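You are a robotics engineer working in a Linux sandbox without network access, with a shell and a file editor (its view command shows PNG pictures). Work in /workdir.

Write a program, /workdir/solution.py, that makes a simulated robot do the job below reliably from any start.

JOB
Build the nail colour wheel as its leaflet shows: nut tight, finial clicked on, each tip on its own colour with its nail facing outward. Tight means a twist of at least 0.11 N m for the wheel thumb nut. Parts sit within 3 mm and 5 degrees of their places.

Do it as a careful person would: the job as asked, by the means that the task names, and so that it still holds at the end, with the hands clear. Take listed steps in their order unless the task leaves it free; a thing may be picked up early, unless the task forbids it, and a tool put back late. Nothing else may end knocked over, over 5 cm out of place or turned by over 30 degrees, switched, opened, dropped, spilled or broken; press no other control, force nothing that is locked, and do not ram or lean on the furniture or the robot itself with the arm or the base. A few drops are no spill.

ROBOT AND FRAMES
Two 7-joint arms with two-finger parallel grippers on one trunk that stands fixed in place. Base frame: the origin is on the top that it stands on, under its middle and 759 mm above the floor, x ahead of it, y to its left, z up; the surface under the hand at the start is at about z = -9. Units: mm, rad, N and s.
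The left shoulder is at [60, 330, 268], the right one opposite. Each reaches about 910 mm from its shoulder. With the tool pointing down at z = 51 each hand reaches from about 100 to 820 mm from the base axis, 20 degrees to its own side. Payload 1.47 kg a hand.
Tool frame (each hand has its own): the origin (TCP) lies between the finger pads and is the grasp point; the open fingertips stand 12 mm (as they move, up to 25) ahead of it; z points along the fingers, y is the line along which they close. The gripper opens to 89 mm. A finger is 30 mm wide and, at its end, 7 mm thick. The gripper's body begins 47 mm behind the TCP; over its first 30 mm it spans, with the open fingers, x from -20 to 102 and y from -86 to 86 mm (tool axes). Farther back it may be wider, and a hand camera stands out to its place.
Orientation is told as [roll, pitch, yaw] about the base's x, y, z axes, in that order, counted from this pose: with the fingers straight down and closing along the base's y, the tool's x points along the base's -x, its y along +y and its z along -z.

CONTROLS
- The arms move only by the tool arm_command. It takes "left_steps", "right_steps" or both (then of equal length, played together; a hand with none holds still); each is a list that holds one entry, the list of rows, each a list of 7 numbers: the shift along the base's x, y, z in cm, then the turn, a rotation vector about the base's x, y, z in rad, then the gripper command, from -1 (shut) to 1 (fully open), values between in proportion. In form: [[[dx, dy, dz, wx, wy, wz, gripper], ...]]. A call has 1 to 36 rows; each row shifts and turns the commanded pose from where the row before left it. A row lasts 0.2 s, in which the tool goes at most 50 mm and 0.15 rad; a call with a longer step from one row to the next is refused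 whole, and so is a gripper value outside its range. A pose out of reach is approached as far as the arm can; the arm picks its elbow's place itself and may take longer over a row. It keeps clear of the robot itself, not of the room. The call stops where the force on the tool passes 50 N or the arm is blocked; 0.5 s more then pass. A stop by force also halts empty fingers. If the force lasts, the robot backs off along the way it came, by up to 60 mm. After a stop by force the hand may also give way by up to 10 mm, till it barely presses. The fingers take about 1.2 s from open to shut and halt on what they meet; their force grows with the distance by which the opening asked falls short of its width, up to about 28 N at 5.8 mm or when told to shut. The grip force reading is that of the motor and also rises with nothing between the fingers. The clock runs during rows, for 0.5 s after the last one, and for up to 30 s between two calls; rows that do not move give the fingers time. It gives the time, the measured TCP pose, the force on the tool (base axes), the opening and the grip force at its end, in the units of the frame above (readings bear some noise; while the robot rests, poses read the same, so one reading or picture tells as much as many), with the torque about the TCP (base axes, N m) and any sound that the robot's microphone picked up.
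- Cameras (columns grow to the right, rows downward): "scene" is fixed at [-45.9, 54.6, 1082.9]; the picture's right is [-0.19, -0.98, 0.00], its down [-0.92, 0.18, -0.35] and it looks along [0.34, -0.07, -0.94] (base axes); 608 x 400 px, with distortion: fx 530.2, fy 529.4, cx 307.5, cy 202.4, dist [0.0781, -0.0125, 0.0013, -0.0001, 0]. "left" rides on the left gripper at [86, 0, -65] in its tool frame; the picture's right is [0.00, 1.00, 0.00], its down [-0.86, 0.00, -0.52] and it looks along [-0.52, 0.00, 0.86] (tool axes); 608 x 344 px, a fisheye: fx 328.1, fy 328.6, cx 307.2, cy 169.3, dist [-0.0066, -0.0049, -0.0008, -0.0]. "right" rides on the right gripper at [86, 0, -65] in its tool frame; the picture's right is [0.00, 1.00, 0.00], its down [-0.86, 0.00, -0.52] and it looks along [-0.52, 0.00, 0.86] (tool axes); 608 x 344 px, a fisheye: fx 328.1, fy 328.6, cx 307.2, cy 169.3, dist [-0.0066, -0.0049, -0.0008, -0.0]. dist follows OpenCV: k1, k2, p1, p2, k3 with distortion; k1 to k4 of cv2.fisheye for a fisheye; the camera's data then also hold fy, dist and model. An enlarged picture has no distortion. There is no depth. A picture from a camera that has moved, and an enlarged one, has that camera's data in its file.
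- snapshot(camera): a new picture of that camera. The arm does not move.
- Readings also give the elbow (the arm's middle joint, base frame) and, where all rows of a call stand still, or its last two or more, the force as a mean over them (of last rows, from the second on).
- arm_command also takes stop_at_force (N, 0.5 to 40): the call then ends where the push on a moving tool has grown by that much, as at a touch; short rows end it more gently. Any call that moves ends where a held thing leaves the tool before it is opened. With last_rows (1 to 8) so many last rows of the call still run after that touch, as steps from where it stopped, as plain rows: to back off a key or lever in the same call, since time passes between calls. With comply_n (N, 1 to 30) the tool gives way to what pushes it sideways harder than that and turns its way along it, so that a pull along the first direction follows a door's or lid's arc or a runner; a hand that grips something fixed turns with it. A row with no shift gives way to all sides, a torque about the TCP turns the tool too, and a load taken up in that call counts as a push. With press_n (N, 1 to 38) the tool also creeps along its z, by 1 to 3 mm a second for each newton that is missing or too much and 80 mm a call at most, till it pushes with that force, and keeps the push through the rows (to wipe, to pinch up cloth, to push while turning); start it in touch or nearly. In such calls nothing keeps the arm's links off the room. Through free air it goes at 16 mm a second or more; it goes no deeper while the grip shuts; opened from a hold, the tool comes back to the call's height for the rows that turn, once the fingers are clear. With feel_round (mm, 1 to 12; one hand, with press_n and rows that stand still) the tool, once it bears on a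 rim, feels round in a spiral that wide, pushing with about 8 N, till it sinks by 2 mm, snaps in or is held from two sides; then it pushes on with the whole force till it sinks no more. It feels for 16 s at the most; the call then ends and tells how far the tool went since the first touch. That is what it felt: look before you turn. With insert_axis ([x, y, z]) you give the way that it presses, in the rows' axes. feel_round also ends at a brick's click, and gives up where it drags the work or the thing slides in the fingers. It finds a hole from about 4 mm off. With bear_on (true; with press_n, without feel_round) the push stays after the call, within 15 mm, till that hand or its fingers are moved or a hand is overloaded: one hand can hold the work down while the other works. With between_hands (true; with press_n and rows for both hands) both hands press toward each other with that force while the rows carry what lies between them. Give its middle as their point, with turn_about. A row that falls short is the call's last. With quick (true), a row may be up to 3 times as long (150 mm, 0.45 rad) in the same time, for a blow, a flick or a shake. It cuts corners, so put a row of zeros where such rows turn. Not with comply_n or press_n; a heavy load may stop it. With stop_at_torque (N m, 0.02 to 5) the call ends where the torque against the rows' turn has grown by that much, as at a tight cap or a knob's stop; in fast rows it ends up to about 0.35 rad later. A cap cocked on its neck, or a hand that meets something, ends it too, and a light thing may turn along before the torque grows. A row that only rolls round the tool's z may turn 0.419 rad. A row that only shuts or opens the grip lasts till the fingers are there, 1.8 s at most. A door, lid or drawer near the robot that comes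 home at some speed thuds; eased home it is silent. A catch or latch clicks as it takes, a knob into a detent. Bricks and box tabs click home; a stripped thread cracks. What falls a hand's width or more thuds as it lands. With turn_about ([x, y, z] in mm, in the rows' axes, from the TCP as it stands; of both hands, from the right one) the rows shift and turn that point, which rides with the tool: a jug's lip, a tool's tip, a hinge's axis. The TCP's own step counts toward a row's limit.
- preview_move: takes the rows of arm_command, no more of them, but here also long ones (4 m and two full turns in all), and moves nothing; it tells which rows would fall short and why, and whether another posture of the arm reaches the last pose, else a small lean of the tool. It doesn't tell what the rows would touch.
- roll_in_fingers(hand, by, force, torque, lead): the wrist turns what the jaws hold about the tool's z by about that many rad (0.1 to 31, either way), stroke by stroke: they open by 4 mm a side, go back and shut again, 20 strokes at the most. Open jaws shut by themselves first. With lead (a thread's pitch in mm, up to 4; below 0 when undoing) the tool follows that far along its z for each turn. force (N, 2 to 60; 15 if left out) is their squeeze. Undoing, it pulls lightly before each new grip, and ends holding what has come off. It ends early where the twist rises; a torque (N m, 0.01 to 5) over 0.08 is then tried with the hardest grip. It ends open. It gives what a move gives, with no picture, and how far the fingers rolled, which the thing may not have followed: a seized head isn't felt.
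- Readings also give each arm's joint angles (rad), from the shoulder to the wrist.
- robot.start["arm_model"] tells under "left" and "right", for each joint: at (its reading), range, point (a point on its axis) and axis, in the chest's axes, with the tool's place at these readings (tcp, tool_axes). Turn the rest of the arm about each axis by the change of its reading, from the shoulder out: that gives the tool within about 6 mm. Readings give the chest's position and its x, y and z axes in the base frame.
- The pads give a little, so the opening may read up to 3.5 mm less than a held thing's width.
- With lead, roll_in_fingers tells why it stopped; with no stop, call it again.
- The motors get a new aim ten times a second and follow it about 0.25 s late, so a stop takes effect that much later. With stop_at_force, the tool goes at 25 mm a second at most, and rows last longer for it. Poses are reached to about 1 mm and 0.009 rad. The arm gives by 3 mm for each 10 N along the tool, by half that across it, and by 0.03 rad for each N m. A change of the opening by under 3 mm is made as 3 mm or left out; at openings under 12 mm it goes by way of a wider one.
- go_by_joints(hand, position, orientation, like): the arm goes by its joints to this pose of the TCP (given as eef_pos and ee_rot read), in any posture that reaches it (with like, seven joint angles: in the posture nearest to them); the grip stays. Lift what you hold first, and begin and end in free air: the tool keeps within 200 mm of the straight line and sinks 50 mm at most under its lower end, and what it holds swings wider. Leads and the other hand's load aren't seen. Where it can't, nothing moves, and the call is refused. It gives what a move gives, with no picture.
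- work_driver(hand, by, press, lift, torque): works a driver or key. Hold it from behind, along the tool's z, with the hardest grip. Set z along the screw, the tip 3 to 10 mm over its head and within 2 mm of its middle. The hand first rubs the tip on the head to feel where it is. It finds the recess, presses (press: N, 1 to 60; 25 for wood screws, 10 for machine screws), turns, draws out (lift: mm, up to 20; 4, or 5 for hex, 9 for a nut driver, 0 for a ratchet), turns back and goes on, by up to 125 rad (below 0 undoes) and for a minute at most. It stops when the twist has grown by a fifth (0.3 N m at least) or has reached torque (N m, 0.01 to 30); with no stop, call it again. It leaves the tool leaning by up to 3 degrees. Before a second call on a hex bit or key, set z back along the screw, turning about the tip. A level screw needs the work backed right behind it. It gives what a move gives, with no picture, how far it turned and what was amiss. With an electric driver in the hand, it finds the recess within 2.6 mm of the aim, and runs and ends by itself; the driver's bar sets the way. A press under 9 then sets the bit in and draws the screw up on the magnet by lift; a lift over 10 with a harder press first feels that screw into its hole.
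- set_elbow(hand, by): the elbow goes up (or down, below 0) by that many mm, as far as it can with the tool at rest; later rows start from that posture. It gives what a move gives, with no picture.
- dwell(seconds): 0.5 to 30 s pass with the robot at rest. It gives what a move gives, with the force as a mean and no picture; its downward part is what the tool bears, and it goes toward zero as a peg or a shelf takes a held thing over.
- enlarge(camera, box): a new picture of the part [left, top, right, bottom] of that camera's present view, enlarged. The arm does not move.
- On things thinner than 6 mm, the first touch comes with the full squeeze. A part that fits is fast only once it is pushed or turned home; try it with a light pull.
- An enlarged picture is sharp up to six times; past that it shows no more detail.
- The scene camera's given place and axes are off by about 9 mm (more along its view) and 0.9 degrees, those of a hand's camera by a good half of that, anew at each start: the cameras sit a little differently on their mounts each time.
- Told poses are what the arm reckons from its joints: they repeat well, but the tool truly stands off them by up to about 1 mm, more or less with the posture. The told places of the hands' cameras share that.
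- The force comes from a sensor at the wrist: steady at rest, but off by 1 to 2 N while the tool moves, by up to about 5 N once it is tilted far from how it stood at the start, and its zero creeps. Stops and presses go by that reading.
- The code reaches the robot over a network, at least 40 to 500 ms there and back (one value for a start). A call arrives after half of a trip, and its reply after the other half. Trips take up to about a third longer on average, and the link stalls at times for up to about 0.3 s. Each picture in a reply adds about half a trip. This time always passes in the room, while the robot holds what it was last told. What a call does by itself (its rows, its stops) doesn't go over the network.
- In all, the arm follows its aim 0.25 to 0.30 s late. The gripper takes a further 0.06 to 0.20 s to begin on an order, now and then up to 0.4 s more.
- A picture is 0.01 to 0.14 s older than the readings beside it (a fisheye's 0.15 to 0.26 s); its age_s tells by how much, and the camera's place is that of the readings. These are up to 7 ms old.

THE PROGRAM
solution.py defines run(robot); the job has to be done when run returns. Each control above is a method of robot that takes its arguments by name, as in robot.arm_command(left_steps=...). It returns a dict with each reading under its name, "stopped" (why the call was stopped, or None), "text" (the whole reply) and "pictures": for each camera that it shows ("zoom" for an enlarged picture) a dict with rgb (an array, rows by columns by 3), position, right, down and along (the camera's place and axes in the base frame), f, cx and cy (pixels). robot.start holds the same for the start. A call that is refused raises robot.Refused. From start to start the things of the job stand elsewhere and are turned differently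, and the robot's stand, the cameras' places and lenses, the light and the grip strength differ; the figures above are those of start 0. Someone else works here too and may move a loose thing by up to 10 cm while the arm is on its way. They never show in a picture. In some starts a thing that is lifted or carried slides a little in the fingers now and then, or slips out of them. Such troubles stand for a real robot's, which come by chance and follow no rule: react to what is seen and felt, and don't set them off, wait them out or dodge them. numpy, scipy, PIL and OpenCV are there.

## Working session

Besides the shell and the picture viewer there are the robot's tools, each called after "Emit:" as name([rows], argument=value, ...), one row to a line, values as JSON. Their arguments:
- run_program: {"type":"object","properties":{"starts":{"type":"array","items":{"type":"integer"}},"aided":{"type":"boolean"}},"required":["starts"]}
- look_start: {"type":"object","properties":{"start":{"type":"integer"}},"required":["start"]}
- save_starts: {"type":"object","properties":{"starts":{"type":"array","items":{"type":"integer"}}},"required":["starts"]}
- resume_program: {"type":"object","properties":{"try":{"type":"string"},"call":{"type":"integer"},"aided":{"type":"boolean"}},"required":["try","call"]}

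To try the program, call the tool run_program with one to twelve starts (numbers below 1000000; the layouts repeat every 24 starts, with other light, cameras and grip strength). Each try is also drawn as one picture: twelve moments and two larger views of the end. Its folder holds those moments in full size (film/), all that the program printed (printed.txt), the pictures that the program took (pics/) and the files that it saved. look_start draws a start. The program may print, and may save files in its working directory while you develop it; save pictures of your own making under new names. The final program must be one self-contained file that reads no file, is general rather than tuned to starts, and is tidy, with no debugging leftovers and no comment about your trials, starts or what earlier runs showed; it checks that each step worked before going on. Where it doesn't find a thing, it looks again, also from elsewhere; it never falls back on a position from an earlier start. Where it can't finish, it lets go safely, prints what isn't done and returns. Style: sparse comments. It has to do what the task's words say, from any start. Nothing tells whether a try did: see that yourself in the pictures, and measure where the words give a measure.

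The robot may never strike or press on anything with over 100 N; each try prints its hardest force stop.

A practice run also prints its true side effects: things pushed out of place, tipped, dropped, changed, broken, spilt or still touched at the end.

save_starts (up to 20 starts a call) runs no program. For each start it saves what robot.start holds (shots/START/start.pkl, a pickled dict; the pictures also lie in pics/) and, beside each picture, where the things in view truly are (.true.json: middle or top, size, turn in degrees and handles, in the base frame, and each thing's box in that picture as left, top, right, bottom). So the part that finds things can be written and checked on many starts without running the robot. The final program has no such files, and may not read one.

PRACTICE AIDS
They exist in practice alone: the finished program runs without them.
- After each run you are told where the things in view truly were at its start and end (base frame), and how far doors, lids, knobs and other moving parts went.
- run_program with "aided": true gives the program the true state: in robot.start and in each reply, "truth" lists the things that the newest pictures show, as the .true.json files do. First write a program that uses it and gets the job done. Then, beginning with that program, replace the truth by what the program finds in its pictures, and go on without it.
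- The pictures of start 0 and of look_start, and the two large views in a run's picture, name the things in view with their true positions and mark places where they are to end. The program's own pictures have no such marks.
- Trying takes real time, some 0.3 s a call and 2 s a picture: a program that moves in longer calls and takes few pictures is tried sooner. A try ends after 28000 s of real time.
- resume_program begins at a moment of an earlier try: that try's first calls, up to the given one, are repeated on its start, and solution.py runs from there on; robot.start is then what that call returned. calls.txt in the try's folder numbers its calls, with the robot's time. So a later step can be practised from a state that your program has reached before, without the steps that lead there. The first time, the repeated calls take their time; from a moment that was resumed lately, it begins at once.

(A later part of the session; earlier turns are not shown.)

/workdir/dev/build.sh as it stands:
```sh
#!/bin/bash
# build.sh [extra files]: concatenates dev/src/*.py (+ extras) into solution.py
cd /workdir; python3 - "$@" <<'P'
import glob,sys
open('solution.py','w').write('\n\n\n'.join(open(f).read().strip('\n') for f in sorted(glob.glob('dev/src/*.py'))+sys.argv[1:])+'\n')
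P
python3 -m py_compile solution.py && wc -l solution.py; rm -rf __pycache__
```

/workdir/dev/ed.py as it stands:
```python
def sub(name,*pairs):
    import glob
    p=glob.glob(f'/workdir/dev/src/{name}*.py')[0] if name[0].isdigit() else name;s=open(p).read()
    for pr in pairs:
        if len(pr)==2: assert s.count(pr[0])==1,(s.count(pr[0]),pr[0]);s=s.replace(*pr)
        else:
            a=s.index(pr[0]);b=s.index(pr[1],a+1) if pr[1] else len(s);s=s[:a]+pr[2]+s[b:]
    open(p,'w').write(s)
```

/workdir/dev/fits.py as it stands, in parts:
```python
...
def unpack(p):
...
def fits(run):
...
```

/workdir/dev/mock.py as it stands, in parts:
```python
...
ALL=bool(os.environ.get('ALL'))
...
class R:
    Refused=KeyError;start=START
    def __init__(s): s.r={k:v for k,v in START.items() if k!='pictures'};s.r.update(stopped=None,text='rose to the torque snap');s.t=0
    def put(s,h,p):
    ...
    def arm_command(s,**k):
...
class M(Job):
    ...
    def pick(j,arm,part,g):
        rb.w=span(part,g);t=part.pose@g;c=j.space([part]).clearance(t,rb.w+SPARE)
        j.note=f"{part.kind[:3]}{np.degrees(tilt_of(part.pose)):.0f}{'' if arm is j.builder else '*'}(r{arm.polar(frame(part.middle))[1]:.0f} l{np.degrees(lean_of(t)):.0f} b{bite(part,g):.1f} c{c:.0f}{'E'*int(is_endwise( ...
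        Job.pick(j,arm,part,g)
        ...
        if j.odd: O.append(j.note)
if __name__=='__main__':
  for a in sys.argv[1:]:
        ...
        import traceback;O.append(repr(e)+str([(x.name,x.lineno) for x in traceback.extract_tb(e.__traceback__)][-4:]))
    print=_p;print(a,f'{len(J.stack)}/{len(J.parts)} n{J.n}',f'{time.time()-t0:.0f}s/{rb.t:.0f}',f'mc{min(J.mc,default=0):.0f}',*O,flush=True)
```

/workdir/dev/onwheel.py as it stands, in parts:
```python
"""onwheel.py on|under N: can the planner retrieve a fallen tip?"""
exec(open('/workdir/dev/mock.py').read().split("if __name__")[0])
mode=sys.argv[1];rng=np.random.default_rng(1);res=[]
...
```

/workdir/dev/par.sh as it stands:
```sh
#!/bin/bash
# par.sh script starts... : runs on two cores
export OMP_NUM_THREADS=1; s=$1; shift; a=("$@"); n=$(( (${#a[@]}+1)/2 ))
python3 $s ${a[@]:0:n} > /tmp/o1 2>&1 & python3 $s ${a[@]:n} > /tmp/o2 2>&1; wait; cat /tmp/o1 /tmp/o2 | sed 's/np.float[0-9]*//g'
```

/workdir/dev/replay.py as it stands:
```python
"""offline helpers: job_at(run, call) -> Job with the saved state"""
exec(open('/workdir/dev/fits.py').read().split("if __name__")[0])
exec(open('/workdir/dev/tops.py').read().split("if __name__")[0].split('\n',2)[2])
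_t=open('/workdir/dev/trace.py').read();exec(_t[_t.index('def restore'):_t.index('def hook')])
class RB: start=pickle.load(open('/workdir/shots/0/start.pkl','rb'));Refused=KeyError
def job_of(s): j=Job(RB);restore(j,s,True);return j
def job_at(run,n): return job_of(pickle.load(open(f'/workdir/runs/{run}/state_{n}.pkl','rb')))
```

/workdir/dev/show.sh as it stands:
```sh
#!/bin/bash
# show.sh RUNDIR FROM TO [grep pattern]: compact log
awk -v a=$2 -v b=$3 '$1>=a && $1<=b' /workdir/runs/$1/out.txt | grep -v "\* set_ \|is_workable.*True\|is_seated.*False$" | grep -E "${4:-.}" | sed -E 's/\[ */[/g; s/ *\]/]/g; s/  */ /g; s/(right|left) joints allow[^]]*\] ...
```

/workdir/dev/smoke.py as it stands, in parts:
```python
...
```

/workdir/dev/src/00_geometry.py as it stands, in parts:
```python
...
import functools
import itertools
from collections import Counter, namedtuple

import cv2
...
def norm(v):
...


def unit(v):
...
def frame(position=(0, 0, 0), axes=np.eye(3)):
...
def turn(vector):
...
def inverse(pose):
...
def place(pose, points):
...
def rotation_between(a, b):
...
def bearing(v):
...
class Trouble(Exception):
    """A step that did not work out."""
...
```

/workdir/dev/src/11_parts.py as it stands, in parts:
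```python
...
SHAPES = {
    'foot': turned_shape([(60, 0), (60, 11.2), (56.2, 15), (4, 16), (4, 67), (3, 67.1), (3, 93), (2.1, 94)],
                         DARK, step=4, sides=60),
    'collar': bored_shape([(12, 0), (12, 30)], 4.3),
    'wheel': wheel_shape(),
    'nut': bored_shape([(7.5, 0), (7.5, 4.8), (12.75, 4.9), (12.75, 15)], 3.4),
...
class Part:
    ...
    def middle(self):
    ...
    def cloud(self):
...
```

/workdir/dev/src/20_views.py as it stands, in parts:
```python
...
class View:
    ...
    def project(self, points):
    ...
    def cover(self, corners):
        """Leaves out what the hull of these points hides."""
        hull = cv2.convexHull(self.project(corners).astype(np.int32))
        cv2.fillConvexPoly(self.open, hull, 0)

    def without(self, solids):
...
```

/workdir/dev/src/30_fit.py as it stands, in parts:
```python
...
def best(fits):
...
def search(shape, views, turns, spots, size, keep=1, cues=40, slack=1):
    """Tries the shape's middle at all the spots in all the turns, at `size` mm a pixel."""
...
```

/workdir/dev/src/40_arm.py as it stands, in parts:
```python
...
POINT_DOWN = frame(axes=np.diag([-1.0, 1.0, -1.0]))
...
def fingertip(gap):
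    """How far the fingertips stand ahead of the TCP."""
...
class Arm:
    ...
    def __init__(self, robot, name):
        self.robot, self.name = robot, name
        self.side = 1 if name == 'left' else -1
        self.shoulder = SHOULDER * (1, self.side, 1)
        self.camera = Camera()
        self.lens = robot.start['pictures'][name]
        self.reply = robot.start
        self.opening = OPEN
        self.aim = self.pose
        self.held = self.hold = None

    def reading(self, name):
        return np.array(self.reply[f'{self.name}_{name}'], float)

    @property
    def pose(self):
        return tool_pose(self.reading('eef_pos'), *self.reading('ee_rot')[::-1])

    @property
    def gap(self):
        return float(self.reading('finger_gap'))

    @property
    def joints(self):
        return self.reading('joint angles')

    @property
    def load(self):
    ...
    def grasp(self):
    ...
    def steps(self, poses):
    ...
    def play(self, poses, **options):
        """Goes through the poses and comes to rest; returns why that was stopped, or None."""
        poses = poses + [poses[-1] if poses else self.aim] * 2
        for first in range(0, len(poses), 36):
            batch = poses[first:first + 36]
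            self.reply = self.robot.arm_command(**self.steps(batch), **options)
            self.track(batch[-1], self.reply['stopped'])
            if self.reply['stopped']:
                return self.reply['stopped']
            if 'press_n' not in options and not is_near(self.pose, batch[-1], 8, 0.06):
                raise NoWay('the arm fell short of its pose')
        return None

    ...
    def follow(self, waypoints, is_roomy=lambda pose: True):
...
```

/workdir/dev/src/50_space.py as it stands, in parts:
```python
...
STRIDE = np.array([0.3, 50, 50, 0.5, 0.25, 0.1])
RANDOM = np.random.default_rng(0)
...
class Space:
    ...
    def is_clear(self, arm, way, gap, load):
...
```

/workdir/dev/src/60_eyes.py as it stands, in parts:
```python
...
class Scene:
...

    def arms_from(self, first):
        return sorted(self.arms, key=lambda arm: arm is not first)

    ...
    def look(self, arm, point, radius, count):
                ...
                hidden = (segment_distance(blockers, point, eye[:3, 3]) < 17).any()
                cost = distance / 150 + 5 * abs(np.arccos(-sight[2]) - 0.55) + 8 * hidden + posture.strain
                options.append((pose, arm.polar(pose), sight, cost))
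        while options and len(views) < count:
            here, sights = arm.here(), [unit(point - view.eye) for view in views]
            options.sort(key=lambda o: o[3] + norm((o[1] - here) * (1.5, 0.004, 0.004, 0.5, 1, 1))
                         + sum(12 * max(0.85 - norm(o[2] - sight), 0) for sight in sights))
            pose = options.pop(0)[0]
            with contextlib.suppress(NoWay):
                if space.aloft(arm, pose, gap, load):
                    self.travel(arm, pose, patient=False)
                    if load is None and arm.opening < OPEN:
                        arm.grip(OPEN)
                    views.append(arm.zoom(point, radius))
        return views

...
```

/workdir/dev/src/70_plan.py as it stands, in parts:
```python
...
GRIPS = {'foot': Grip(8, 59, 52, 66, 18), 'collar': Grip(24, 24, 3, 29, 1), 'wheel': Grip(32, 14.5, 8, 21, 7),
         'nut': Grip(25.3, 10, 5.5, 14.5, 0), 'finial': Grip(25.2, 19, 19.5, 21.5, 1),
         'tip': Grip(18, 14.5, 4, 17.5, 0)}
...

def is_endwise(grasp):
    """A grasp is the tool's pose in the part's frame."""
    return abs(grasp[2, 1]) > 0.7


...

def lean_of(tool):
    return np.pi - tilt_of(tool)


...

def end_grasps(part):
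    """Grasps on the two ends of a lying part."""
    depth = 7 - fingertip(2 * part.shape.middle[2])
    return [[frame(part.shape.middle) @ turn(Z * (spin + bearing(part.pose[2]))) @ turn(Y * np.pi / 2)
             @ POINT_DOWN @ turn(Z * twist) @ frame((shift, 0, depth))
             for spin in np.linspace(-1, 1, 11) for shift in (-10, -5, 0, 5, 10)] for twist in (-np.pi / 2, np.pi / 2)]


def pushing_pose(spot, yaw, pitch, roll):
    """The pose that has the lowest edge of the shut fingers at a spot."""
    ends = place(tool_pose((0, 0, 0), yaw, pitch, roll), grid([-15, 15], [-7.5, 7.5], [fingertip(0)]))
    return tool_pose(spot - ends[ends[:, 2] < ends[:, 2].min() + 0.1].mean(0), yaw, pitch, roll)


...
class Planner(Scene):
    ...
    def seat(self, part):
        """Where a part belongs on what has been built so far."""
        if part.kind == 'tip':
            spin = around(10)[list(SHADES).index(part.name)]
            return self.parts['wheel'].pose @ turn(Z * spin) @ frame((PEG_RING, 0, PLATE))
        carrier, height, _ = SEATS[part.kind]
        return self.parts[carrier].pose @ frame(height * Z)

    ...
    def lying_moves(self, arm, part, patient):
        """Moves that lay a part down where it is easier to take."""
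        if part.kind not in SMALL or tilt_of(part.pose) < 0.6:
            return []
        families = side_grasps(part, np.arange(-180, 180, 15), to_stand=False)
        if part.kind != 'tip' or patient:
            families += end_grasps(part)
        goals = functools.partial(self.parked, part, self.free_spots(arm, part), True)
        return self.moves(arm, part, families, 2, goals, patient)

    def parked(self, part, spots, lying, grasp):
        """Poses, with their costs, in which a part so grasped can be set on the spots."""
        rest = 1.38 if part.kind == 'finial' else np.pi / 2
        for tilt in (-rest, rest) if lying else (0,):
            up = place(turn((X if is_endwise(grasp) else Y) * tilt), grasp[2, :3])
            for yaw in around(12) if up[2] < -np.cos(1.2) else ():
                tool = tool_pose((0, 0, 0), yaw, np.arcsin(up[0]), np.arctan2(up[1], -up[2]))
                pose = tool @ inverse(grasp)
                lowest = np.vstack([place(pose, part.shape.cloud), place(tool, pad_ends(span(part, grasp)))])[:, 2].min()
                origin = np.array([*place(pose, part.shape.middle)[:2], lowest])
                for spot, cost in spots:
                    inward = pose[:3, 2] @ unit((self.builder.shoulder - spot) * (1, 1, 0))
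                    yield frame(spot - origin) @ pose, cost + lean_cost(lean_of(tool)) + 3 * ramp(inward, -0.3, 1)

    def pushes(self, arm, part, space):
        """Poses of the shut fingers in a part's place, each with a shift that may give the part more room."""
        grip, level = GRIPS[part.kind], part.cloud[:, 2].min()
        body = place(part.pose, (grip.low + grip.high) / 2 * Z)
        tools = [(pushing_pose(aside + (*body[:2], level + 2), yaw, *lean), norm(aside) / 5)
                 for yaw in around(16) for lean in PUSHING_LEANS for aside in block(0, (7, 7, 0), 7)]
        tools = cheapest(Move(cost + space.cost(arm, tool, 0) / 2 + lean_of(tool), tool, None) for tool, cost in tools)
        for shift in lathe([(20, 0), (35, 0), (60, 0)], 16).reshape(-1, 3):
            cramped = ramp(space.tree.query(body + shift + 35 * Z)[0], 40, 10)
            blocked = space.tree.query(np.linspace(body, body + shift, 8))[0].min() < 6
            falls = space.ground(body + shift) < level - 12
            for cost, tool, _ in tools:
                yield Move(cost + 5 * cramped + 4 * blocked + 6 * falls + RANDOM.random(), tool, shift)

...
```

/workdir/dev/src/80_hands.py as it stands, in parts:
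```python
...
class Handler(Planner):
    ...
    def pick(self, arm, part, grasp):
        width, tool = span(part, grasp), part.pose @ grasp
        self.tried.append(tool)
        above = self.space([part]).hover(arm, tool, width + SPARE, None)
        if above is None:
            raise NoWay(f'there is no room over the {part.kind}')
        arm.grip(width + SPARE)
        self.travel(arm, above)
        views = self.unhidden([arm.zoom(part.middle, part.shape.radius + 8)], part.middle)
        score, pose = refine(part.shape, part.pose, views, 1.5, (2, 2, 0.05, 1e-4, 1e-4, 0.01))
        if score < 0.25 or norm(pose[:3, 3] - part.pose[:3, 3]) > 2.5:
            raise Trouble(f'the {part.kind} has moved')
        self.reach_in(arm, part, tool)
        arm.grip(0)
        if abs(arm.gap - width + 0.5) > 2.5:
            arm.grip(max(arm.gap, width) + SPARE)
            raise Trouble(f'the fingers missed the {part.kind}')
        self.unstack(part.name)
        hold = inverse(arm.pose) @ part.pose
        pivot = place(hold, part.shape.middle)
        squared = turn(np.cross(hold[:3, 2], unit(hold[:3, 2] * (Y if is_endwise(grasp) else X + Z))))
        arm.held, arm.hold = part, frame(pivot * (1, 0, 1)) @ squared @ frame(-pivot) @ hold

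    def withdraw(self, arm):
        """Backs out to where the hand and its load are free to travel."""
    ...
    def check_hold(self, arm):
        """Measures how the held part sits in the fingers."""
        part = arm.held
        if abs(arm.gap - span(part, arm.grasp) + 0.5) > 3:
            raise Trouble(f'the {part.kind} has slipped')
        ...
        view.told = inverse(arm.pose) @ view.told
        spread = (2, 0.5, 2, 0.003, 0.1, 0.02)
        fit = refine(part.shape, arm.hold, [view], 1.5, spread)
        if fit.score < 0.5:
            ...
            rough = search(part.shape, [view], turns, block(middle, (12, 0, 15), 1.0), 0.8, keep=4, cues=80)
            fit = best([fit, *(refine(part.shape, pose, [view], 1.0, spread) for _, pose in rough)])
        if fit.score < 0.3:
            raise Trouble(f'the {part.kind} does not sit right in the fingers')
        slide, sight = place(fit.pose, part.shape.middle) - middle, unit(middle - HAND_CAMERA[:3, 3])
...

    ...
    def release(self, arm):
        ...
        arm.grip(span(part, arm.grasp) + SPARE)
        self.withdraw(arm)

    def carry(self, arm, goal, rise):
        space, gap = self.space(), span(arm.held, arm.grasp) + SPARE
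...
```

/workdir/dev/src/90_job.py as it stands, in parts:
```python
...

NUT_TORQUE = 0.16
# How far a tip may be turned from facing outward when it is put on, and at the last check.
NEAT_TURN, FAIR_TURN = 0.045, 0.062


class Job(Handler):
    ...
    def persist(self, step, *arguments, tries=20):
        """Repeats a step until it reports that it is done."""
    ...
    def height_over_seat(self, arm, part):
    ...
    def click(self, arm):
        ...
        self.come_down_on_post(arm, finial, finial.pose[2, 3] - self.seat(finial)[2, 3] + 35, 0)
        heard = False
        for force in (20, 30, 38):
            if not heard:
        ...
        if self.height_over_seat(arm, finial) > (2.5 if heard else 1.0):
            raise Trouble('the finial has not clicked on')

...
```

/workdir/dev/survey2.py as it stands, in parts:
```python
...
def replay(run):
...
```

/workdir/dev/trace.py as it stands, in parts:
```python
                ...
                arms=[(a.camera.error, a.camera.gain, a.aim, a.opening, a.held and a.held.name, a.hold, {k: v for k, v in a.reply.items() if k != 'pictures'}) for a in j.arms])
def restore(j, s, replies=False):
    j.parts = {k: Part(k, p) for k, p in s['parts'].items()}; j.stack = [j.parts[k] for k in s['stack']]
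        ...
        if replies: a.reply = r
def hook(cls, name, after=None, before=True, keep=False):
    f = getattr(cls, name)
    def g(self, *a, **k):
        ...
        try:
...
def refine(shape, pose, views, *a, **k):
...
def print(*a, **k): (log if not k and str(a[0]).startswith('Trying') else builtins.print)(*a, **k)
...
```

View /tmp/m.png

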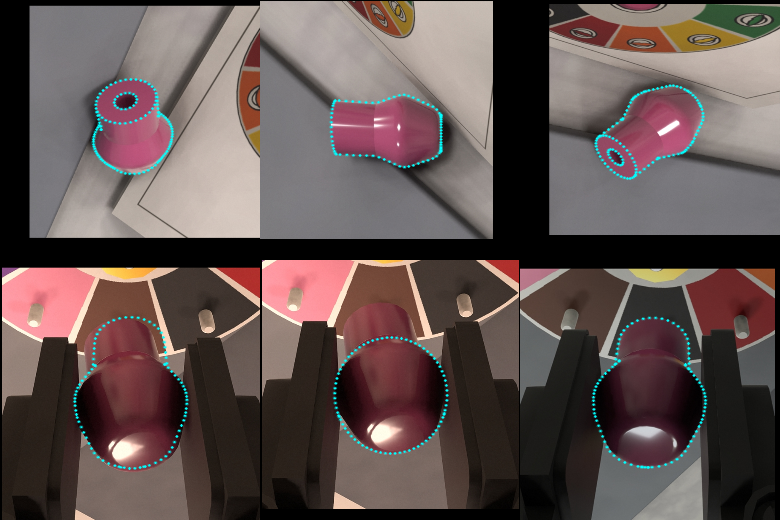

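```bash
cd /workdir && PYTHONPATH=dev python3 - <<'E'
from ed import sub
sub('20',("""        hull = cv2.convexHull(self.project(corners).astype(np.int32))
        cv2.fillConvexPoly(self.open, hull, 0)
""","""        ahead = corners[place(inverse(self.pose), corners)[:, 2] > 10]
        if len(ahead):
            cv2.fillConvexPoly(self.open, cv2.convexHull(self.project(ahead).astype(np.int32)), 0)
"""))
sub('40',("""        self.held = self.hold = None
""","""        self.held = self.hold = None
        self.heard_snap = False
"""),
("""    @property
    def load(self):""","""    @property
    def force(self):
        return self.reading('wrist_force')

    @property
    def load(self):"""),
("""            batch = poses[first:first + 36]
            self.reply = self.robot.arm_command(**self.steps(batch), **options)
""","""            batch, slack = poses[first:first + 36], 8 + 0.7 * norm(self.force)
            self.reply = self.robot.arm_command(**self.steps(batch), **options)
            self.heard_snap |= bool(re.search('heard:.*(snap|click)', self.reply['text']))
"""),("batch[-1], 8, 0.06)","batch[-1], slack, slack / 130)"))
sub('00',("import itertools\n","import itertools\nimport re\n"))
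sub('60',("""    def arms_from(self""","""    def ease(self, arm):
        \"\"\"Goes to the nearest pose from which ways can be planned.\"\"\"
        space, here = self.space(), arm.here()
        for change in sorted(RANDOM.normal(size=(500, 6)) * RANDOM.random((500, 1)), key=norm):
            if space.is_clear(arm, [here + STRIDE * change], arm.gap, arm.load):
                return arm.follow([here, here + STRIDE * change])

    def arms_from(self"""))
sub('70',("def is_endwise(grasp)","def lean_of",'''def is_sidewise(grasp):
    """A grasp is the tool's pose in the part's frame."""
    return abs(grasp[2, 1]) < 0.35


def span(part, grasp):
    return GRIPS[part.kind].width if is_sidewise(grasp) else round(np.ptp(part.shape.edges[:, 0] @ grasp[:3, 1]), 1)


def bite(part, grasp):
    """How far the pads reach over the places where they touch the part."""
    grip = GRIPS[part.kind]
    points = np.outer(np.linspace(grip.low, grip.high, 7), Z) if is_sidewise(grasp) else part.shape.edges[:, 0]
    x, y, z = place(inverse(grasp), points).T
    depth = np.minimum(16 - abs(x), fingertip(span(part, grasp)) - z)
    if is_sidewise(grasp):
        return depth.max()
    return min(np.percentile(depth[abs(y - end) < 0.5], 65) for end in (y.min(), y.max()))


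'''),
("def end_grasps(part)","def pushing_pose",'''def end_grasps(part, degrees):
    """Grasps on the two ends of a lying part, askew by each of these angles."""
    depth = 7 - fingertip(2 * part.shape.middle[2])
    from_above = frame(part.shape.middle) @ turn(Z * bearing(part.pose[2])) @ turn(Y * np.pi / 2) @ POINT_DOWN
    return [[from_above @ turn(Z * (twist + skew)) @ turn(Y * pitch) @ frame((shift, 0, depth))
             for pitch in np.linspace(-1, 1, 11) for shift in (-10, -5, 0, 5, 10)]
            for twist in (-np.pi / 2, np.pi / 2) for skew in np.radians(degrees)]


'''),
("""        if part.kind != 'tip' or patient:
            families += end_grasps(part)
""","""        if patient:
            families += end_grasps(part, (-20, 0, 20) if part.kind == 'tip' else range(-60, 61, 15))
        elif part.kind != 'tip':
            families += end_grasps(part, [0])
"""),
("""            up = place(turn((X if is_endwise(grasp) else Y) * tilt), grasp[2, :3])
""","""            up = place(turn(hinge * tilt), grasp[2, :3])
"""),
("""        for tilt in (-rest, rest)""","""        hinge = unit(np.cross(grasp[2, :3] + 1e-3 * X, Z))
        for tilt in (-rest, rest)"""),
("        return self.parts[carrier].pose @ frame(height * Z)","        return frame(place(self.parts[carrier].pose, height * Z))"),
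("""        grip, level = GRIPS[part.kind], part.cloud[:, 2].min()
        body = place(part.pose, (grip.low + grip.high) / 2 * Z)
""","""        level, body = part.cloud[:, 2].min(), place(part.pose, RANDOM.uniform(0.1, 1.4) * part.shape.middle)
"""))
sub('80',("""        if abs(arm.gap - width + 0.5) > 2.5:
""","""        if not (width - 3 if is_sidewise(grasp) else width / 2) < arm.gap < width + 2:
"""),
("        squared = turn(","        arm.held, arm.hold = part","""        squared = turn(np.cross(hold[:3, 2], unit(hold[:3, 2] * (X + Z))) * is_sidewise(grasp))
"""),
("""frame(-pivot) @ hold
""","""frame(-pivot) @ hold
        arm.heard_snap = False
"""),
("spread = (2, 0.5, 2, 0.003, 0.1, 0.02)","spread = (2, 0.5, 2, 0.1 if part.kind == 'finial' else 0.003, 0.1, 0.02)"),
("""            fit = best([fit, *(refine(part.shape, pose, [view], 1.0, spread) for _, pose in rough)])
        if fit.score < 0.3:
""","""            other = best(refine(part.shape, pose, [view], 1.0, spread) for _, pose in rough)
            fit = other if other.score > fit.score + 0.06 else fit
        if fit.score < 0.3 or lean_of(fit.pose) > 0.6:
"""),
("""            self.withdraw(arm)
        if arm.held:
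""","""            with contextlib.suppress(NoWay):
                self.withdraw(arm)
        self.ease(arm)
        if arm.held:
"""))
sub('90',("        heard = False\n","            raise Trouble('the finial has not","""        for force in CLICKING_FORCES:
            eased = frame(SIDEWAYS_GIVE * arm.force * (1, 1, 0)) @ arm.aim
            if arm.play([eased] * 6, press_n=force) or arm.heard_snap:
                break
        self.withdraw(arm)
        if self.height_over_seat(arm, finial) > (3.0 if arm.heard_snap else 1.0):
"""),
("NUT_TORQUE = 0.16\n","NUT_TORQUE = 0.16\nCLICKING_FORCES = (12, 18, 24, 29, 34, 38)\n# How far the hand is moved to ease each newton of sideways push.\nSIDEWAYS_GIVE = 0.15\n"))
sub('/workdir/dev/mock.py',("{'E'*int(is_endwise(g))}","{'' if is_sidewise(g) else 'E%.0f'%np.degrees(np.arccos(min(1,abs(g[2,1]))))}"),("or is_endwise(g)","or not is_sidewise(g)"),("torque snap","torque heard: snap"))
E
cat > dev/mockfrom.py <<'E'
"""mockfrom.py RUN:CALL:NAME...: planner test from a saved state"""
exec(open('/workdir/dev/mock.py').read().split("if __name__")[0])
_t=open('/workdir/dev/trace.py').read();exec(_t[_t.index('def restore'):_t.index('def hook')])
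for a in sys.argv[1:]:
    run,n,name=a.split(':');rb=R();rb.w=0;J=M(rb);J.mc=[];J.n=0;O=[];ALL=True;t0=time.time()
    restore(J,pickle.load(open(f'/workdir/runs/{run}/state_{n}.pkl','rb')))
    for x in J.arms: rb.put(x.name,x.aim)
    for x in J.arms: x.reply=dict(rb.r)
    print(a,J.persist(J.add,name,tries=6),*O,f'{time.time()-t0:.0f}s',flush=True)
E
timeout 280 dev/par.sh dev/mockfrom.py 028_start131:{626,717,815,1384}:finial; timeout 280 dev/par.sh dev/mock.py 29 31 38 40 41 34
```

```text
028_start131:626:finial True fin113*(r664 l49 b2.8 c3E30)>79/l36/drop7 fin79(r343 l19 b7.5 c11)>0/l60 fin0(r336 l0 b9.5 c30) 8s
028_start131:717:finial True fin113*(r674 l49 b2.9 c3E30)>79/l36/drop7 fin79(r343 l19 b7.5 c11)>0/l60 fin0(r336 l0 b9.5 c30) 7s
028_start131:815:finial True fin113(r366 l49 b2.6 c2E30)>79/l36/drop7 fin79(r343 l34 b6.3 c23)>0/l45 fin0(r373 l0 b9.5 c30) 7s
Trying again: the finial cannot be reached
Trying again: the finial cannot be reached
Trying again: the finial cannot be reached
Trying again: the finial cannot be reached
028_start131:1384:finial False 14s
29 15/15 n23 61s/1318 mc3 fin79(r310 l11 b6.5 c30E0)>79/l11
31 15/15 n19 40s/935 mc4 fin77(r412 l13 b3.5 c8E0)>79/l11
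38 15/15 n19 44s/955 mc5 fin77(r427 l13 b5.9 c6E0)>79/l11
40 15/15 n17 25s/888 mc4 fin79(r433 l11 b3.8 c2E0)>79/l11
41 15/15 n18 27s/915 mc3 fin112*(r538 l22 b4.7 c7E0)>79/l11
34 14/14 n19 42s/1011 mc3 fin77(r375 l29 b4.5 c2)>79/l26
```

```bash
cd /workdir && cat > /tmp/a.py <<'E'
exec(open('/workdir/dev/replay.py').read())
from collections import defaultdict
D=defaultdict(list)
for r in sorted(glob.glob('runs/02[48]_*')):
    for n,tag,kind,score,pose,start,P,T in fits(r[5:]):
        if tag=='hold':
            D[kind].append(round(float(score),2))
            if kind=='finial':
                f=refine(SHAPES[kind],start,[unpack(P[0])],1.5,(2,.5,2,.1,.1,.02));print(r[14:],round(score,2),round(f.score,2),np.degrees(rotation_between(start,f.pose)).round().astype(int)[:2],[t['tilt'] for t in T if 'finial' in t['name']],end=' | ')
print()
for k in D: print(k,len(D[k]),sorted(D[k])[:6])
E
OMP_NUM_THREADS=1 python3 /tmp/a.py
```

```text
101 0.64 0.63 [0 1] [0] | 72 0.53 0.53 [0 0] [0] | 73 0.61 0.62 [0 1] [0] | 77 0.62 0.62 [0 1] [0] | 78 0.56 0.56 [0 1] [1] | 80 0.65 0.64 [0 0] [0] | 82 0.61 0.6 [0 0] [0] | 95 0.65 0.66 [0 0] [0] | 122 0.65 0.65 [0 1] [0] | 123 0.6 0.6 [0 1] [0] | 124 0.57 0.56 [0 1] [0] | 132 0.38 0.57 [8 1] [7] | 132 0.36 0.35 [ 0 -2] [35] | 132 0.45 0.44 [1 0] [65] | 132 0.62 0.66 [1 1] [0] | 133 0.6 0.61 [1 1] [0] | 134 0.59 0.59 [0 1] [0] | 138 0.54 0.54 [0 1] [0] | 
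collar 16 [0.55, 0.56, 0.61, 0.61, 0.61, 0.61]
wheel 16 [0.57, 0.59, 0.6, 0.6, 0.6, 0.61]
nut 16 [0.57, 0.57, 0.58, 0.6, 0.6, 0.61]
finial 18 [0.36, 0.38, 0.45, 0.53, 0.54, 0.56]
tip 88 [0.44, 0.44, 0.46, 0.46, 0.47, 0.47]
```

```bash
cd /workdir && cat > dev/lint.py <<'E'
"""undefined and unused names, long lines"""
import ast,builtins,re
s=open('/workdir/solution.py').read();t=ast.parse(s)
st={n.id for n in ast.walk(t) if isinstance(n,ast.Name) and not isinstance(n.ctx,ast.Load)}|{n.name for n in ast.walk(t) if isinstance(n,(ast.FunctionDef,ast.ClassDef,ast.ExceptHandler))}|{n.arg for n in ast.walk(t) if isinstance(n,ast.arg)}|{n.asname or n.name for n in ast.walk(t) if isinstance(n,ast.alias)}
print('undefined',{n.id for n in ast.walk(t) if isinstance(n,ast.Name)}-st-set(dir(builtins)))
at={n.attr for n in ast.walk(t) if isinstance(n,ast.Attribute) and not isinstance(n.ctx,ast.Load)}|st
print('attrs',{n.attr for n in ast.walk(t) if isinstance(n,ast.Attribute) and isinstance(n.value,ast.Name) and n.value.id in('self','arm','part','space','view','job','j')}-at)
print('unused',[n for n in st if n and len(re.findall(rf'\b{n}\b',s))<2]);print('long',[i+1 for i,l in enumerate(s.split('\n')) if len(l)>120][:12])
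E
dev/build.sh; python3 dev/lint.py; dev/build.sh dev/trace.py dev/t_drop.py && python3 dev/smoke.py; rm -rf runs/027_*
```

```text
2232 solution.py
undefined set()
attrs set()
unused []
long [632, 677, 719, 731, 734, 757, 917, 1416, 1636, 1951]
2381 solution.py
smoke ok
```

Emit:
run_program(starts=[122,123,124,131,132,133,139,140], aided=true)

```text
start 122: the program ran to its end; ended at 1558 s after 884 calls; force stops 0; side effects: none; picture: runs/029_start122/film.png
truly, at the start (base frame, mm): wheel foot middle [340.0, -334.0, 47.0], turned 52.0 degrees; wheel collar middle [324.0, -185.0, 15.0], turned 134.0 degrees; shade wheel middle [150.0, -107.0, 11.0], turned -93.0 degrees; shade tip middle [640.0, -346.0, 17.0], turned 73.0 degrees; shade tip middle [690.0, -635.0, 17.0], turned 107.0 degrees; shade tip middle [727.0, -450.0, 25.0], turned 179.0 degrees; shade tip middle [513.0, -352.0, 25.0], turned -102.0 degrees; shade tip middle [677.0, -409.0, 25.0], turned 169.0 degrees; shade tip middle [471.0, -405.0, 25.0], turned 166.0 degrees; shade tip middle [590.0, -525.0, 25.0], turned -128.0 degrees; shade tip middle [441.0, -368.0, 25.0], turned -17.0 degrees; shade tip middle [499.0, -582.0, 1.0], turned -34.0 degrees; shade tip middle [469.0, -290.0, 25.0], turned 104.0 degrees; wheel thumb nut middle [257.0, -274.0, 1.0], turned 60.0 degrees; wheel finial middle [360.0, -158.0, 12.0], turned -69.0 degrees; colour wheel leaflet middle [558.0, -74.0, 125.0], turned -51.0 degrees
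truly, at the end (base frame, mm): wheel foot middle [369.0, -216.0, 47.0], turned 52.0 degrees; wheel collar middle [369.0, -216.0, 31.0], turned 108.0 degrees; shade wheel middle [369.0, -216.0, 57.0], turned -162.0 degrees; shade tip middle [640.0, -346.0, 17.0], turned 73.0 degrees; shade tip middle [690.0, -635.0, 17.0], turned 107.0 degrees; shade tip middle [727.0, -450.0, 25.0], turned 179.0 degrees; shade tip middle [513.0, -352.0, 25.0], turned -102.0 degrees; shade tip middle [677.0, -409.0, 25.0], turned 169.0 degrees; shade tip middle [471.0, -405.0, 25.0], turned 166.0 degrees; shade tip middle [590.0, -525.0, 25.0], turned -128.0 degrees; shade tip middle [441.0, -368.0, 25.0], turned -17.0 degrees; shade tip middle [499.0, -582.0, 1.0], turned -34.0 degrees; shade tip middle [469.0, -290.0, 25.0], turned 104.0 degrees; wheel thumb nut middle [369.0, -216.0, 76.0], turned 83.0 degrees; wheel finial middle [516.0, -477.0, 16.0], turned -132.0 degrees
Not in place: nut, finial, teal, green, yellow, orange, red, black, brown, pink, purple, blue

start 123: the program ran to its end; ended at 18866 s after 9763 calls; force stops 0; side effects: none; picture: runs/029_start123/film.png
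truly, at the start (base frame, mm): wheel foot middle [340.0, 321.0, 49.0], turned -102.0 degrees; wheel collar middle [335.0, 420.0, 17.0], turned -15.0 degrees; shade wheel middle [311.0, 602.0, 13.0], turned -120.0 degrees; shade tip middle [350.0, 67.0, 26.0], turned -166.0 degrees; shade tip middle [64.0, -48.0, 18.0], turned -158.0 degrees; shade tip middle [285.0, -3.0, 26.0], turned 171.0 degrees; shade tip middle [396.0, 0.0, 2.0], turned -105.0 degrees; shade tip middle [276.0, 97.0, 26.0], turned 102.0 degrees; shade tip middle [199.0, 192.0, 26.0], turned 168.0 degrees; shade tip middle [93.0, 68.0, 18.0], turned 125.0 degrees; shade tip middle [208.0, 141.0, 26.0], turned 104.0 degrees; shade tip middle [200.0, -103.0, 18.0], turned 77.0 degrees; shade tip middle [232.0, 181.0, 26.0], turned -128.0 degrees; wheel thumb nut middle [233.0, 325.0, 9.0], turned -76.0 degrees; wheel finial middle [436.0, 460.0, 14.0], turned -141.0 degrees; colour wheel leaflet middle [556.0, 248.0, 126.0], turned -104.0 degrees
truly, at the end (base frame, mm): wheel foot middle [492.0, 352.0, 45.0], turned 162.0 degrees; wheel collar middle [491.0, 352.0, 29.0], turned -117.0 degrees; shade wheel middle [493.0, 352.0, 54.0], turned -78.0 degrees; shade tip middle [600.0, 416.0, 2.0], turned 159.0 degrees; shade tip middle [324.0, 17.0, 26.0], turned -155.0 degrees; shade tip middle [480.0, 264.0, 2.0], turned -64.0 degrees; shade tip middle [327.0, 672.0, 26.0], turned 79.0 degrees; shade tip middle [417.0, 611.0, 26.0], turned -109.0 degrees; shade tip middle [199.0, 192.0, 26.0], turned 168.0 degrees; shade tip middle [226.0, -12.0, 26.0], turned -31.0 degrees; shade tip middle [469.0, 231.0, 2.0], turned 59.0 degrees; shade tip middle [463.0, 407.0, 76.0], turned -150.0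 degrees; shade tip middle [436.0, 377.0, 77.0], turned -103.0 degrees; wheel thumb nut middle [494.0, 351.0, 74.0], turned -93.0 degrees; wheel finial middle [495.0, 351.0, 98.0], turned 72.0 degrees
Not in place: teal, green, yellow, orange, red, black, brown, pink, purple, blue

start 124: the simulator could not run this start; take another

start 131: the program ran to its end; ended at 13946 s after 10853 calls; force stops 0; side effects: none; picture: runs/029_start131/film.png
truly, at the start (base frame, mm): wheel foot middle [243.0, 395.0, 51.0], turned 64.0 degrees; wheel collar middle [249.0, 540.0, 19.0], turned 80.0 degrees; shade wheel middle [282.0, 681.0, 15.0], turned -116.0 degrees; shade tip middle [257.0, 207.0, 29.0], turned -102.0 degrees; shade tip middle [106.0, -42.0, 21.0], turned 57.0 degrees; shade tip middle [221.0, 224.0, 29.0], turned -8.0 degrees; shade tip middle [244.0, 160.0, 29.0], turned -47.0 degrees; shade tip middle [386.0, 105.0, 29.0], turned 108.0 degrees; shade tip middle [379.0, 43.0, 29.0], turned -100.0 degrees; shade tip middle [154.0, -38.0, 21.0], turned -145.0 degrees; shade tip middle [305.0, 262.0, 29.0], turned 89.0 degrees; shade tip middle [43.0, 119.0, 21.0], turned -158.0 degrees; shade tip middle [442.0, 13.0, 5.0], turned 94.0 degrees; wheel thumb nut middle [264.0, 281.0, 12.0], turned -32.0 degrees; wheel finial middle [394.0, 258.0, 16.0], turned -8.0 degrees; client towel middle [369.0, -192.0, 25.0], its own corners [[271.0, -233.0, -1.0], [393.0, -170.0, -1.0], [517.0, -161.0, -1.0], [265.0, -210.0, 25.0]], 19% lying open
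truly, at the end (base frame, mm): wheel foot middle [465.0, 487.0, 55.0], turned -5.0 degrees; wheel collar middle [463.0, 490.0, 39.0], turned -63.0 degrees; shade wheel middle [466.0, 484.0, 65.0], turned -51.0 degrees; shade tip middle [318.0, 467.0, 13.0], turned -85.0 degrees; shade tip middle [354.0, 723.0, 29.0], turned -72.0 degrees; shade tip middle [280.0, 658.0, 29.0], turned 78.0 degrees; shade tip middle [389.0, 632.0, 29.0], turned -7.0 degrees; shade tip middle [531.0, 484.0, 78.0], turned 4.0 degrees; shade tip middle [379.0, 43.0, 29.0], turned -100.0 degrees; shade tip middle [154.0, -38.0, 21.0], turned -145.0 degrees; shade tip middle [475.0, 519.0, 4.0], turned -6.0 degrees; shade tip middle [267.0, 571.0, 13.0], turned 174.0 degrees; shade tip middle [237.0, 494.0, 13.0], turned -113.0 degrees; wheel thumb nut middle [467.0, 481.0, 83.0], turned -82.0 degrees; wheel finial middle [469.0, 476.0, 107.0], turned -57.0 degrees
Not in place: teal, green, yellow, orange, red, black, brown, pink, purple, blue

start 132: the program ran to its end; ended at 10315 s after 6056 calls; force stops 0; side effects: none; picture: runs/029_start132/film.png
truly, at the start (base frame, mm): wheel foot middle [457.0, 252.0, 47.0], turned -140.0 degrees; wheel collar middle [344.0, 278.0, 15.0], turned -75.0 degrees; shade wheel middle [655.0, 460.0, 11.0], turned -140.0 degrees; shade tip middle [316.0, 194.0, 25.0], turned 132.0 degrees; shade tip middle [152.0, 110.0, 25.0], turned 8.0 degrees; shade tip middle [214.0, 34.0, 25.0], turned -167.0 degrees; shade tip middle [293.0, 24.0, 25.0], turned -52.0 degrees; shade tip middle [279.0, 138.0, 25.0], turned -26.0 degrees; shade tip middle [276.0, -56.0, 1.0], turned 37.0 degrees; shade tip middle [151.0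, 249.0, 17.0], turned 3.0 degrees; shade tip middle [277.0, 221.0, 25.0], turned 37.0 degrees; shade tip middle [164.0, 205.0, 17.0], turned 160.0 degrees; shade tip middle [369.0, 191.0, 25.0], turned 123.0 degrees; wheel thumb nut middle [485.0, 359.0, 8.0], turned -104.0 degrees; wheel finial middle [709.0, 302.0, 4.0], turned 29.0 degrees; colour wheel leaflet middle [560.0, 62.0, 125.0], turned -136.0 degrees
truly, at the end (base frame, mm): wheel foot middle [458.0, 252.0, 47.0], turned -140.0 degrees; wheel collar middle [458.0, 253.0, 31.0], turned -98.0 degrees; shade wheel middle [458.0, 252.0, 57.0], turned 173.0 degrees; shade tip middle [382.0, 127.0, 9.0], turned -126.0 degrees; shade tip middle [427.0, 308.0, 76.0], turned -150.0 degrees; shade tip middle [400.0, 280.0, 76.0], turned -116.0 degrees; shade tip middle [395.0, 240.0, 76.0], turned -78.0 degrees; shade tip middle [414.0, 206.0, 76.0], turned -44.0 degrees; shade tip middle [218.0, 7.0, 25.0], turned -77.0 degrees; shade tip middle [567.0, 463.0, 25.0], turned -77.0 degrees; shade tip middle [515.0, 225.0, 76.0], turned 65.0 degrees; shade tip middle [541.0, 219.0, 1.0], turned 19.0 degrees; shade tip middle [501.0, 299.0, 76.0], turned 139.0 degrees; wheel thumb nut middle [458.0, 252.0, 76.0], turned 123.0 degrees; wheel finial middle [458.0, 252.0, 100.0], turned -174.0 degrees
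solution.py:809: RuntimeWarning: invalid value encountered in sqrt
  return np.sqrt(55 ** 2 - ((gap - 17) / 2) ** 2) - 29.7
Not in place: teal, green, yellow, orange, red, black, brown, pink, purple, blue

start 133: the simulator could not run this start; take another

start 139: the program did not end by itself; ended at 24800 s after 17751 calls; force stops 1, the hardest at 88 N; side effects: none; picture: runs/029_start139/film.png
truly, at the start (base frame, mm): wheel foot middle [366.0, 331.0, 47.0], turned -97.0 degrees; wheel collar middle [279.0, 385.0, 15.0], turned 8.0 degrees; shade wheel middle [331.0, 615.0, 11.0], turned -173.0 degrees; shade tip middle [181.0, 181.0, 1.0], turned 81.0 degrees; shade tip middle [226.0, 22.0, 25.0], turned 158.0 degrees; shade tip middle [255.0, 138.0, 25.0], turned -87.0 degrees; shade tip middle [380.0, 10.0, 25.0], turned -29.0 degrees; shade tip middle [265.0, 218.0, 25.0], turned 134.0 degrees; shade tip middle [314.0, 204.0, 25.0], turned 71.0 degrees; shade tip middle [265.0, 22.0, 25.0], turned -17.0 degrees; shade tip middle [425.0, 73.0, 17.0], turned 12.0 degrees; shade tip middle [140.0, 11.0, 17.0], turned -141.0 degrees; shade tip middle [259.0, 324.0, 25.0], turned 161.0 degrees; wheel thumb nut middle [314.0, 431.0, 8.0], turned 3.0 degrees; wheel finial middle [436.0, 458.0, 12.0], turned 175.0 degrees; client towel middle [367.0, -218.0, 21.0], its own corners [[267.0, -252.0, -5.0], [392.0, -197.0, -5.0], [517.0, -197.0, -5.0], [262.0, -228.0, 21.0]], 19% lying open
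truly, at the end (base frame, mm): wheel foot middle [371.0, 433.0, 59.0], turned -30.0 degrees; wheel collar middle [371.0, 432.0, 43.0], turned -160.0 degrees; shade wheel middle [370.0, 433.0, 69.0], turned 106.0 degrees; shade tip middle [187.0, 393.0, 1.0], turned 161.0 degrees; shade tip middle [223.0, 703.0, 17.0], turned 82.0 degrees; shade tip middle [130.0, 73.0, 1.0], turned 133.0 degrees; shade tip middle [446.0, 330.0, 1.0], turned 40.0 degrees; shade tip middle [365.0, 741.0, 1.0], turned -82.0 degrees; shade tip middle [226.0, 282.0, 1.0], turned -22.0 degrees; shade tip middle [249.0, 342.0, 17.0], turned -163.0 degrees; shade tip middle [477.0, 365.0, 9.0], turned -66.0 degrees; shade tip middle [324.0, 671.0, 28.0], turned 149.0 degrees; shade tip middle [412.0, 579.0, 34.0], turned 95.0 degrees; wheel thumb nut middle [370.0, 434.0, 89.0], turned 168.0 degrees; wheel finial middle [369.0, 435.0, 113.0], turned 172.0 degrees; wheel board middle [343.0, 331.0, 11.0], turned -96.0 degrees
solution.py:530: RuntimeWarning: divide by zero encountered in divide
  return offsets / scale[:, None], crest / (crest + 3.0)
solution.py:530: RuntimeWarning: invalid value encountered in divide
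  return offsets / scale[:, None], crest / (crest + 3.0)
  r = _umath_linalg.det(a, signature=signature)

start 140: the program did not end by itself; ended at 26826 s after 15788 calls; force stops 0; side effects: none; picture: runs/029_start140/film.png
truly, at the start (base frame, mm): wheel foot middle [351.0, -231.0, 48.0], turned 141.0 degrees; wheel collar middle [261.0, -293.0, 16.0], turned 26.0 degrees; shade wheel middle [143.0, -110.0, 12.0], turned -37.0 degrees; shade tip middle [418.0, -428.0, 25.0], turned -117.0 degrees; shade tip middle [648.0, -541.0, 25.0], turned 80.0 degrees; shade tip middle [544.0, -400.0, 25.0], turned -57.0 degrees; shade tip middle [459.0, -327.0, 25.0], turned -149.0 degrees; shade tip middle [621.0, -474.0, 25.0], turned -149.0 degrees; shade tip middle [490.0, -380.0, 25.0], turned -73.0 degrees; shade tip middle [467.0, -578.0, 17.0], turned 105.0 degrees; shade tip middle [642.0, -305.0, 1.0], turned -30.0 degrees; shade tip middle [546.0, -598.0, 17.0], turned 155.0 degrees; shade tip middle [428.0, -288.0, 25.0], turned 128.0 degrees; wheel thumb nut middle [398.0, -383.0, 8.0], turned 18.0 degrees; wheel finial middle [469.0, -246.0, 13.0], turned -8.0 degrees; colour wheel leaflet middle [493.0, -80.0, 125.0], turned -41.0 degrees
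truly, at the end (base frame, mm): wheel foot middle [370.0, -232.0, 48.0], turned 141.0 degrees; wheel collar middle [370.0, -231.0, 32.0], turned -1.0 degrees; shade wheel middle [370.0, -231.0, 58.0], turned -163.0 degrees; shade tip middle [352.0, -170.0, 76.0], turned -172.0 degrees; shade tip middle [320.0, -193.0, 76.0], turned -124.0 degrees; shade tip middle [441.0, -215.0, 9.0], turned 177.0 degrees; shade tip middle [317.0, -268.0, 76.0], turned -39.0 degrees; shade tip middle [349.0, -292.0, 76.0], turned -8.0 degrees; shade tip middle [463.0, -391.0, 25.0], turned -124.0 degrees; shade tip middle [503.0, -572.0, 17.0], turned 75.0 degrees; shade tip middle [563.0, -441.0, 25.0], turned -96.0 degrees; shade tip middle [191.0, -71.0, 25.0], turned -93.0 degrees; shade tip middle [391.0, -171.0, 76.0], turned 167.0 degrees; wheel thumb nut middle [370.0, -232.0, 77.0], turned 74.0 degrees; wheel finial middle [370.0, -232.0, 101.0], turned -58.0 degrees; wheel board middle [376.0, -274.0, -3.0], turned -37.0 degrees
```

```bash
cd /workdir; for s in 122 123 124 131 132 133 139 140; do echo "== $s"; grep -h "Trying again" runs/029_start$s/out.txt | sed -E 's/.*Trying again: //; s/row [0-9]+//' | cut -c1-60 | sort | uniq -c | sort -rn | head -4 | sed 's/  */ /g' | tr '\n' ';'; echo; done; W=200 dev/show.sh 029_start122 440 560 | grep -A14 " tighten" | head -20
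```

```text
== 122
 20 the nut is not tight;
== 123
 355 no clear way for the arm; 43 the tip cannot be reached; 29 the wheel is not to be seen; 5 stopped in (left hand): the held thing left the tool; the c;
== 124
 81 the tip is no longer in its place; 37 the tip has moved; 11 the fingers met something on their way to the tip; 7 the wheel is not to be seen;
== 131
 15 the tip is no longer in its place; 14 the tip cannot be reached; 9 the wheel is not to be seen; 4 the tip has moved;
== 132
 430 no clear way for the arm; 30 there is no room to put the tip; 19 the fingers met something on their way to the tip; 13 the tip cannot be reached;
== 133
 42 the tip cannot be reached; 40 the tip has moved; 33 the fingers met something on their way to the tip; 18 there is no room to put the tip;
== 139
 122 the wheel is not to be seen; 20 the tip cannot be reached; 18 the fingers met something on their way to the tip; 10 the tip is no longer in its place;
== 140
 176 the wheel is not to be seen; 17 the fingers met something on their way to the tip; 16 the tip cannot be reached; 11 the tip is no longer in its place;
 495 644 tighten r
 502 658 * go_b [133.9 753.8 370.2] F [-0.1 0.1 -0.1] 
 509 671 * roll [368.7 -216 101.4] F [0.4 -1.4 -0.2] fingers rolled: 19.199 | strokes: 7
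 510 737 * roll [368 -216.2 99.1] F [0.2 -1.3 0.1] fingers rolled: 15.708 | strokes: 6
 511 799 * roll [368.6 -216.7 98.7] F [0.3 -1 -0.4] fingers rolled: 2.304 | strokes: 3 | stopped: the twist at the wrist rose to the torque asked for
 515 828 * go_b [451.9 -169.6 190.8] F [0.2 -1.1 -0.4] 
 523 838 examine r [369 -216 82] nut -> nut[368.8 -216 78.2]t0 0.61 err[-0.2 -0 2.2] T0
 523 838 !! Trouble the nut is not tight in ['tighten'] ([0.62, 281.58, 190.75, 0.25, -0.0, 0.0], array([0.9, -0.7, -0.3, 2.7, -0.2, 1.1, -0.1]))
 523 838 Trying again: the nut is not tight
 523 838 recover 
 524 840 add nut
 524 840 is_seated nut[368.8 -216 78.2]t0 True [-0.4 -0.4 2.7] 0.0
 524 840 tighten r
 529 846 * roll [369.4 -215.9 99.3] F [0.4 -1 -0.3] fingers rolled: 0.017 | strokes: 2 | stopped: the twist at the wrist rose to the torque asked for
 541 873 examine r [369 -216 78] nut -> nut[368.6 -215.8 77.9]t0 0.57 err[-0.4 0.2 1.9] T0
 541 873 !! Trouble the nut is not tight in ['tighten'] ([0.13, 260.97, 186.85, 2.3, -0.0, 0.0], array([0.3, -0.7, -0.2, 2.8, -0.1, 1.1, -2.2]))
 541 873 Trying again: the nut is not tight
 541 873 recover 
 543 876 add nut
 543 876 is_seated nut[368.6 -215.8 77.9]t0 True [-0.5 -0.2 2.4] 0.0
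```

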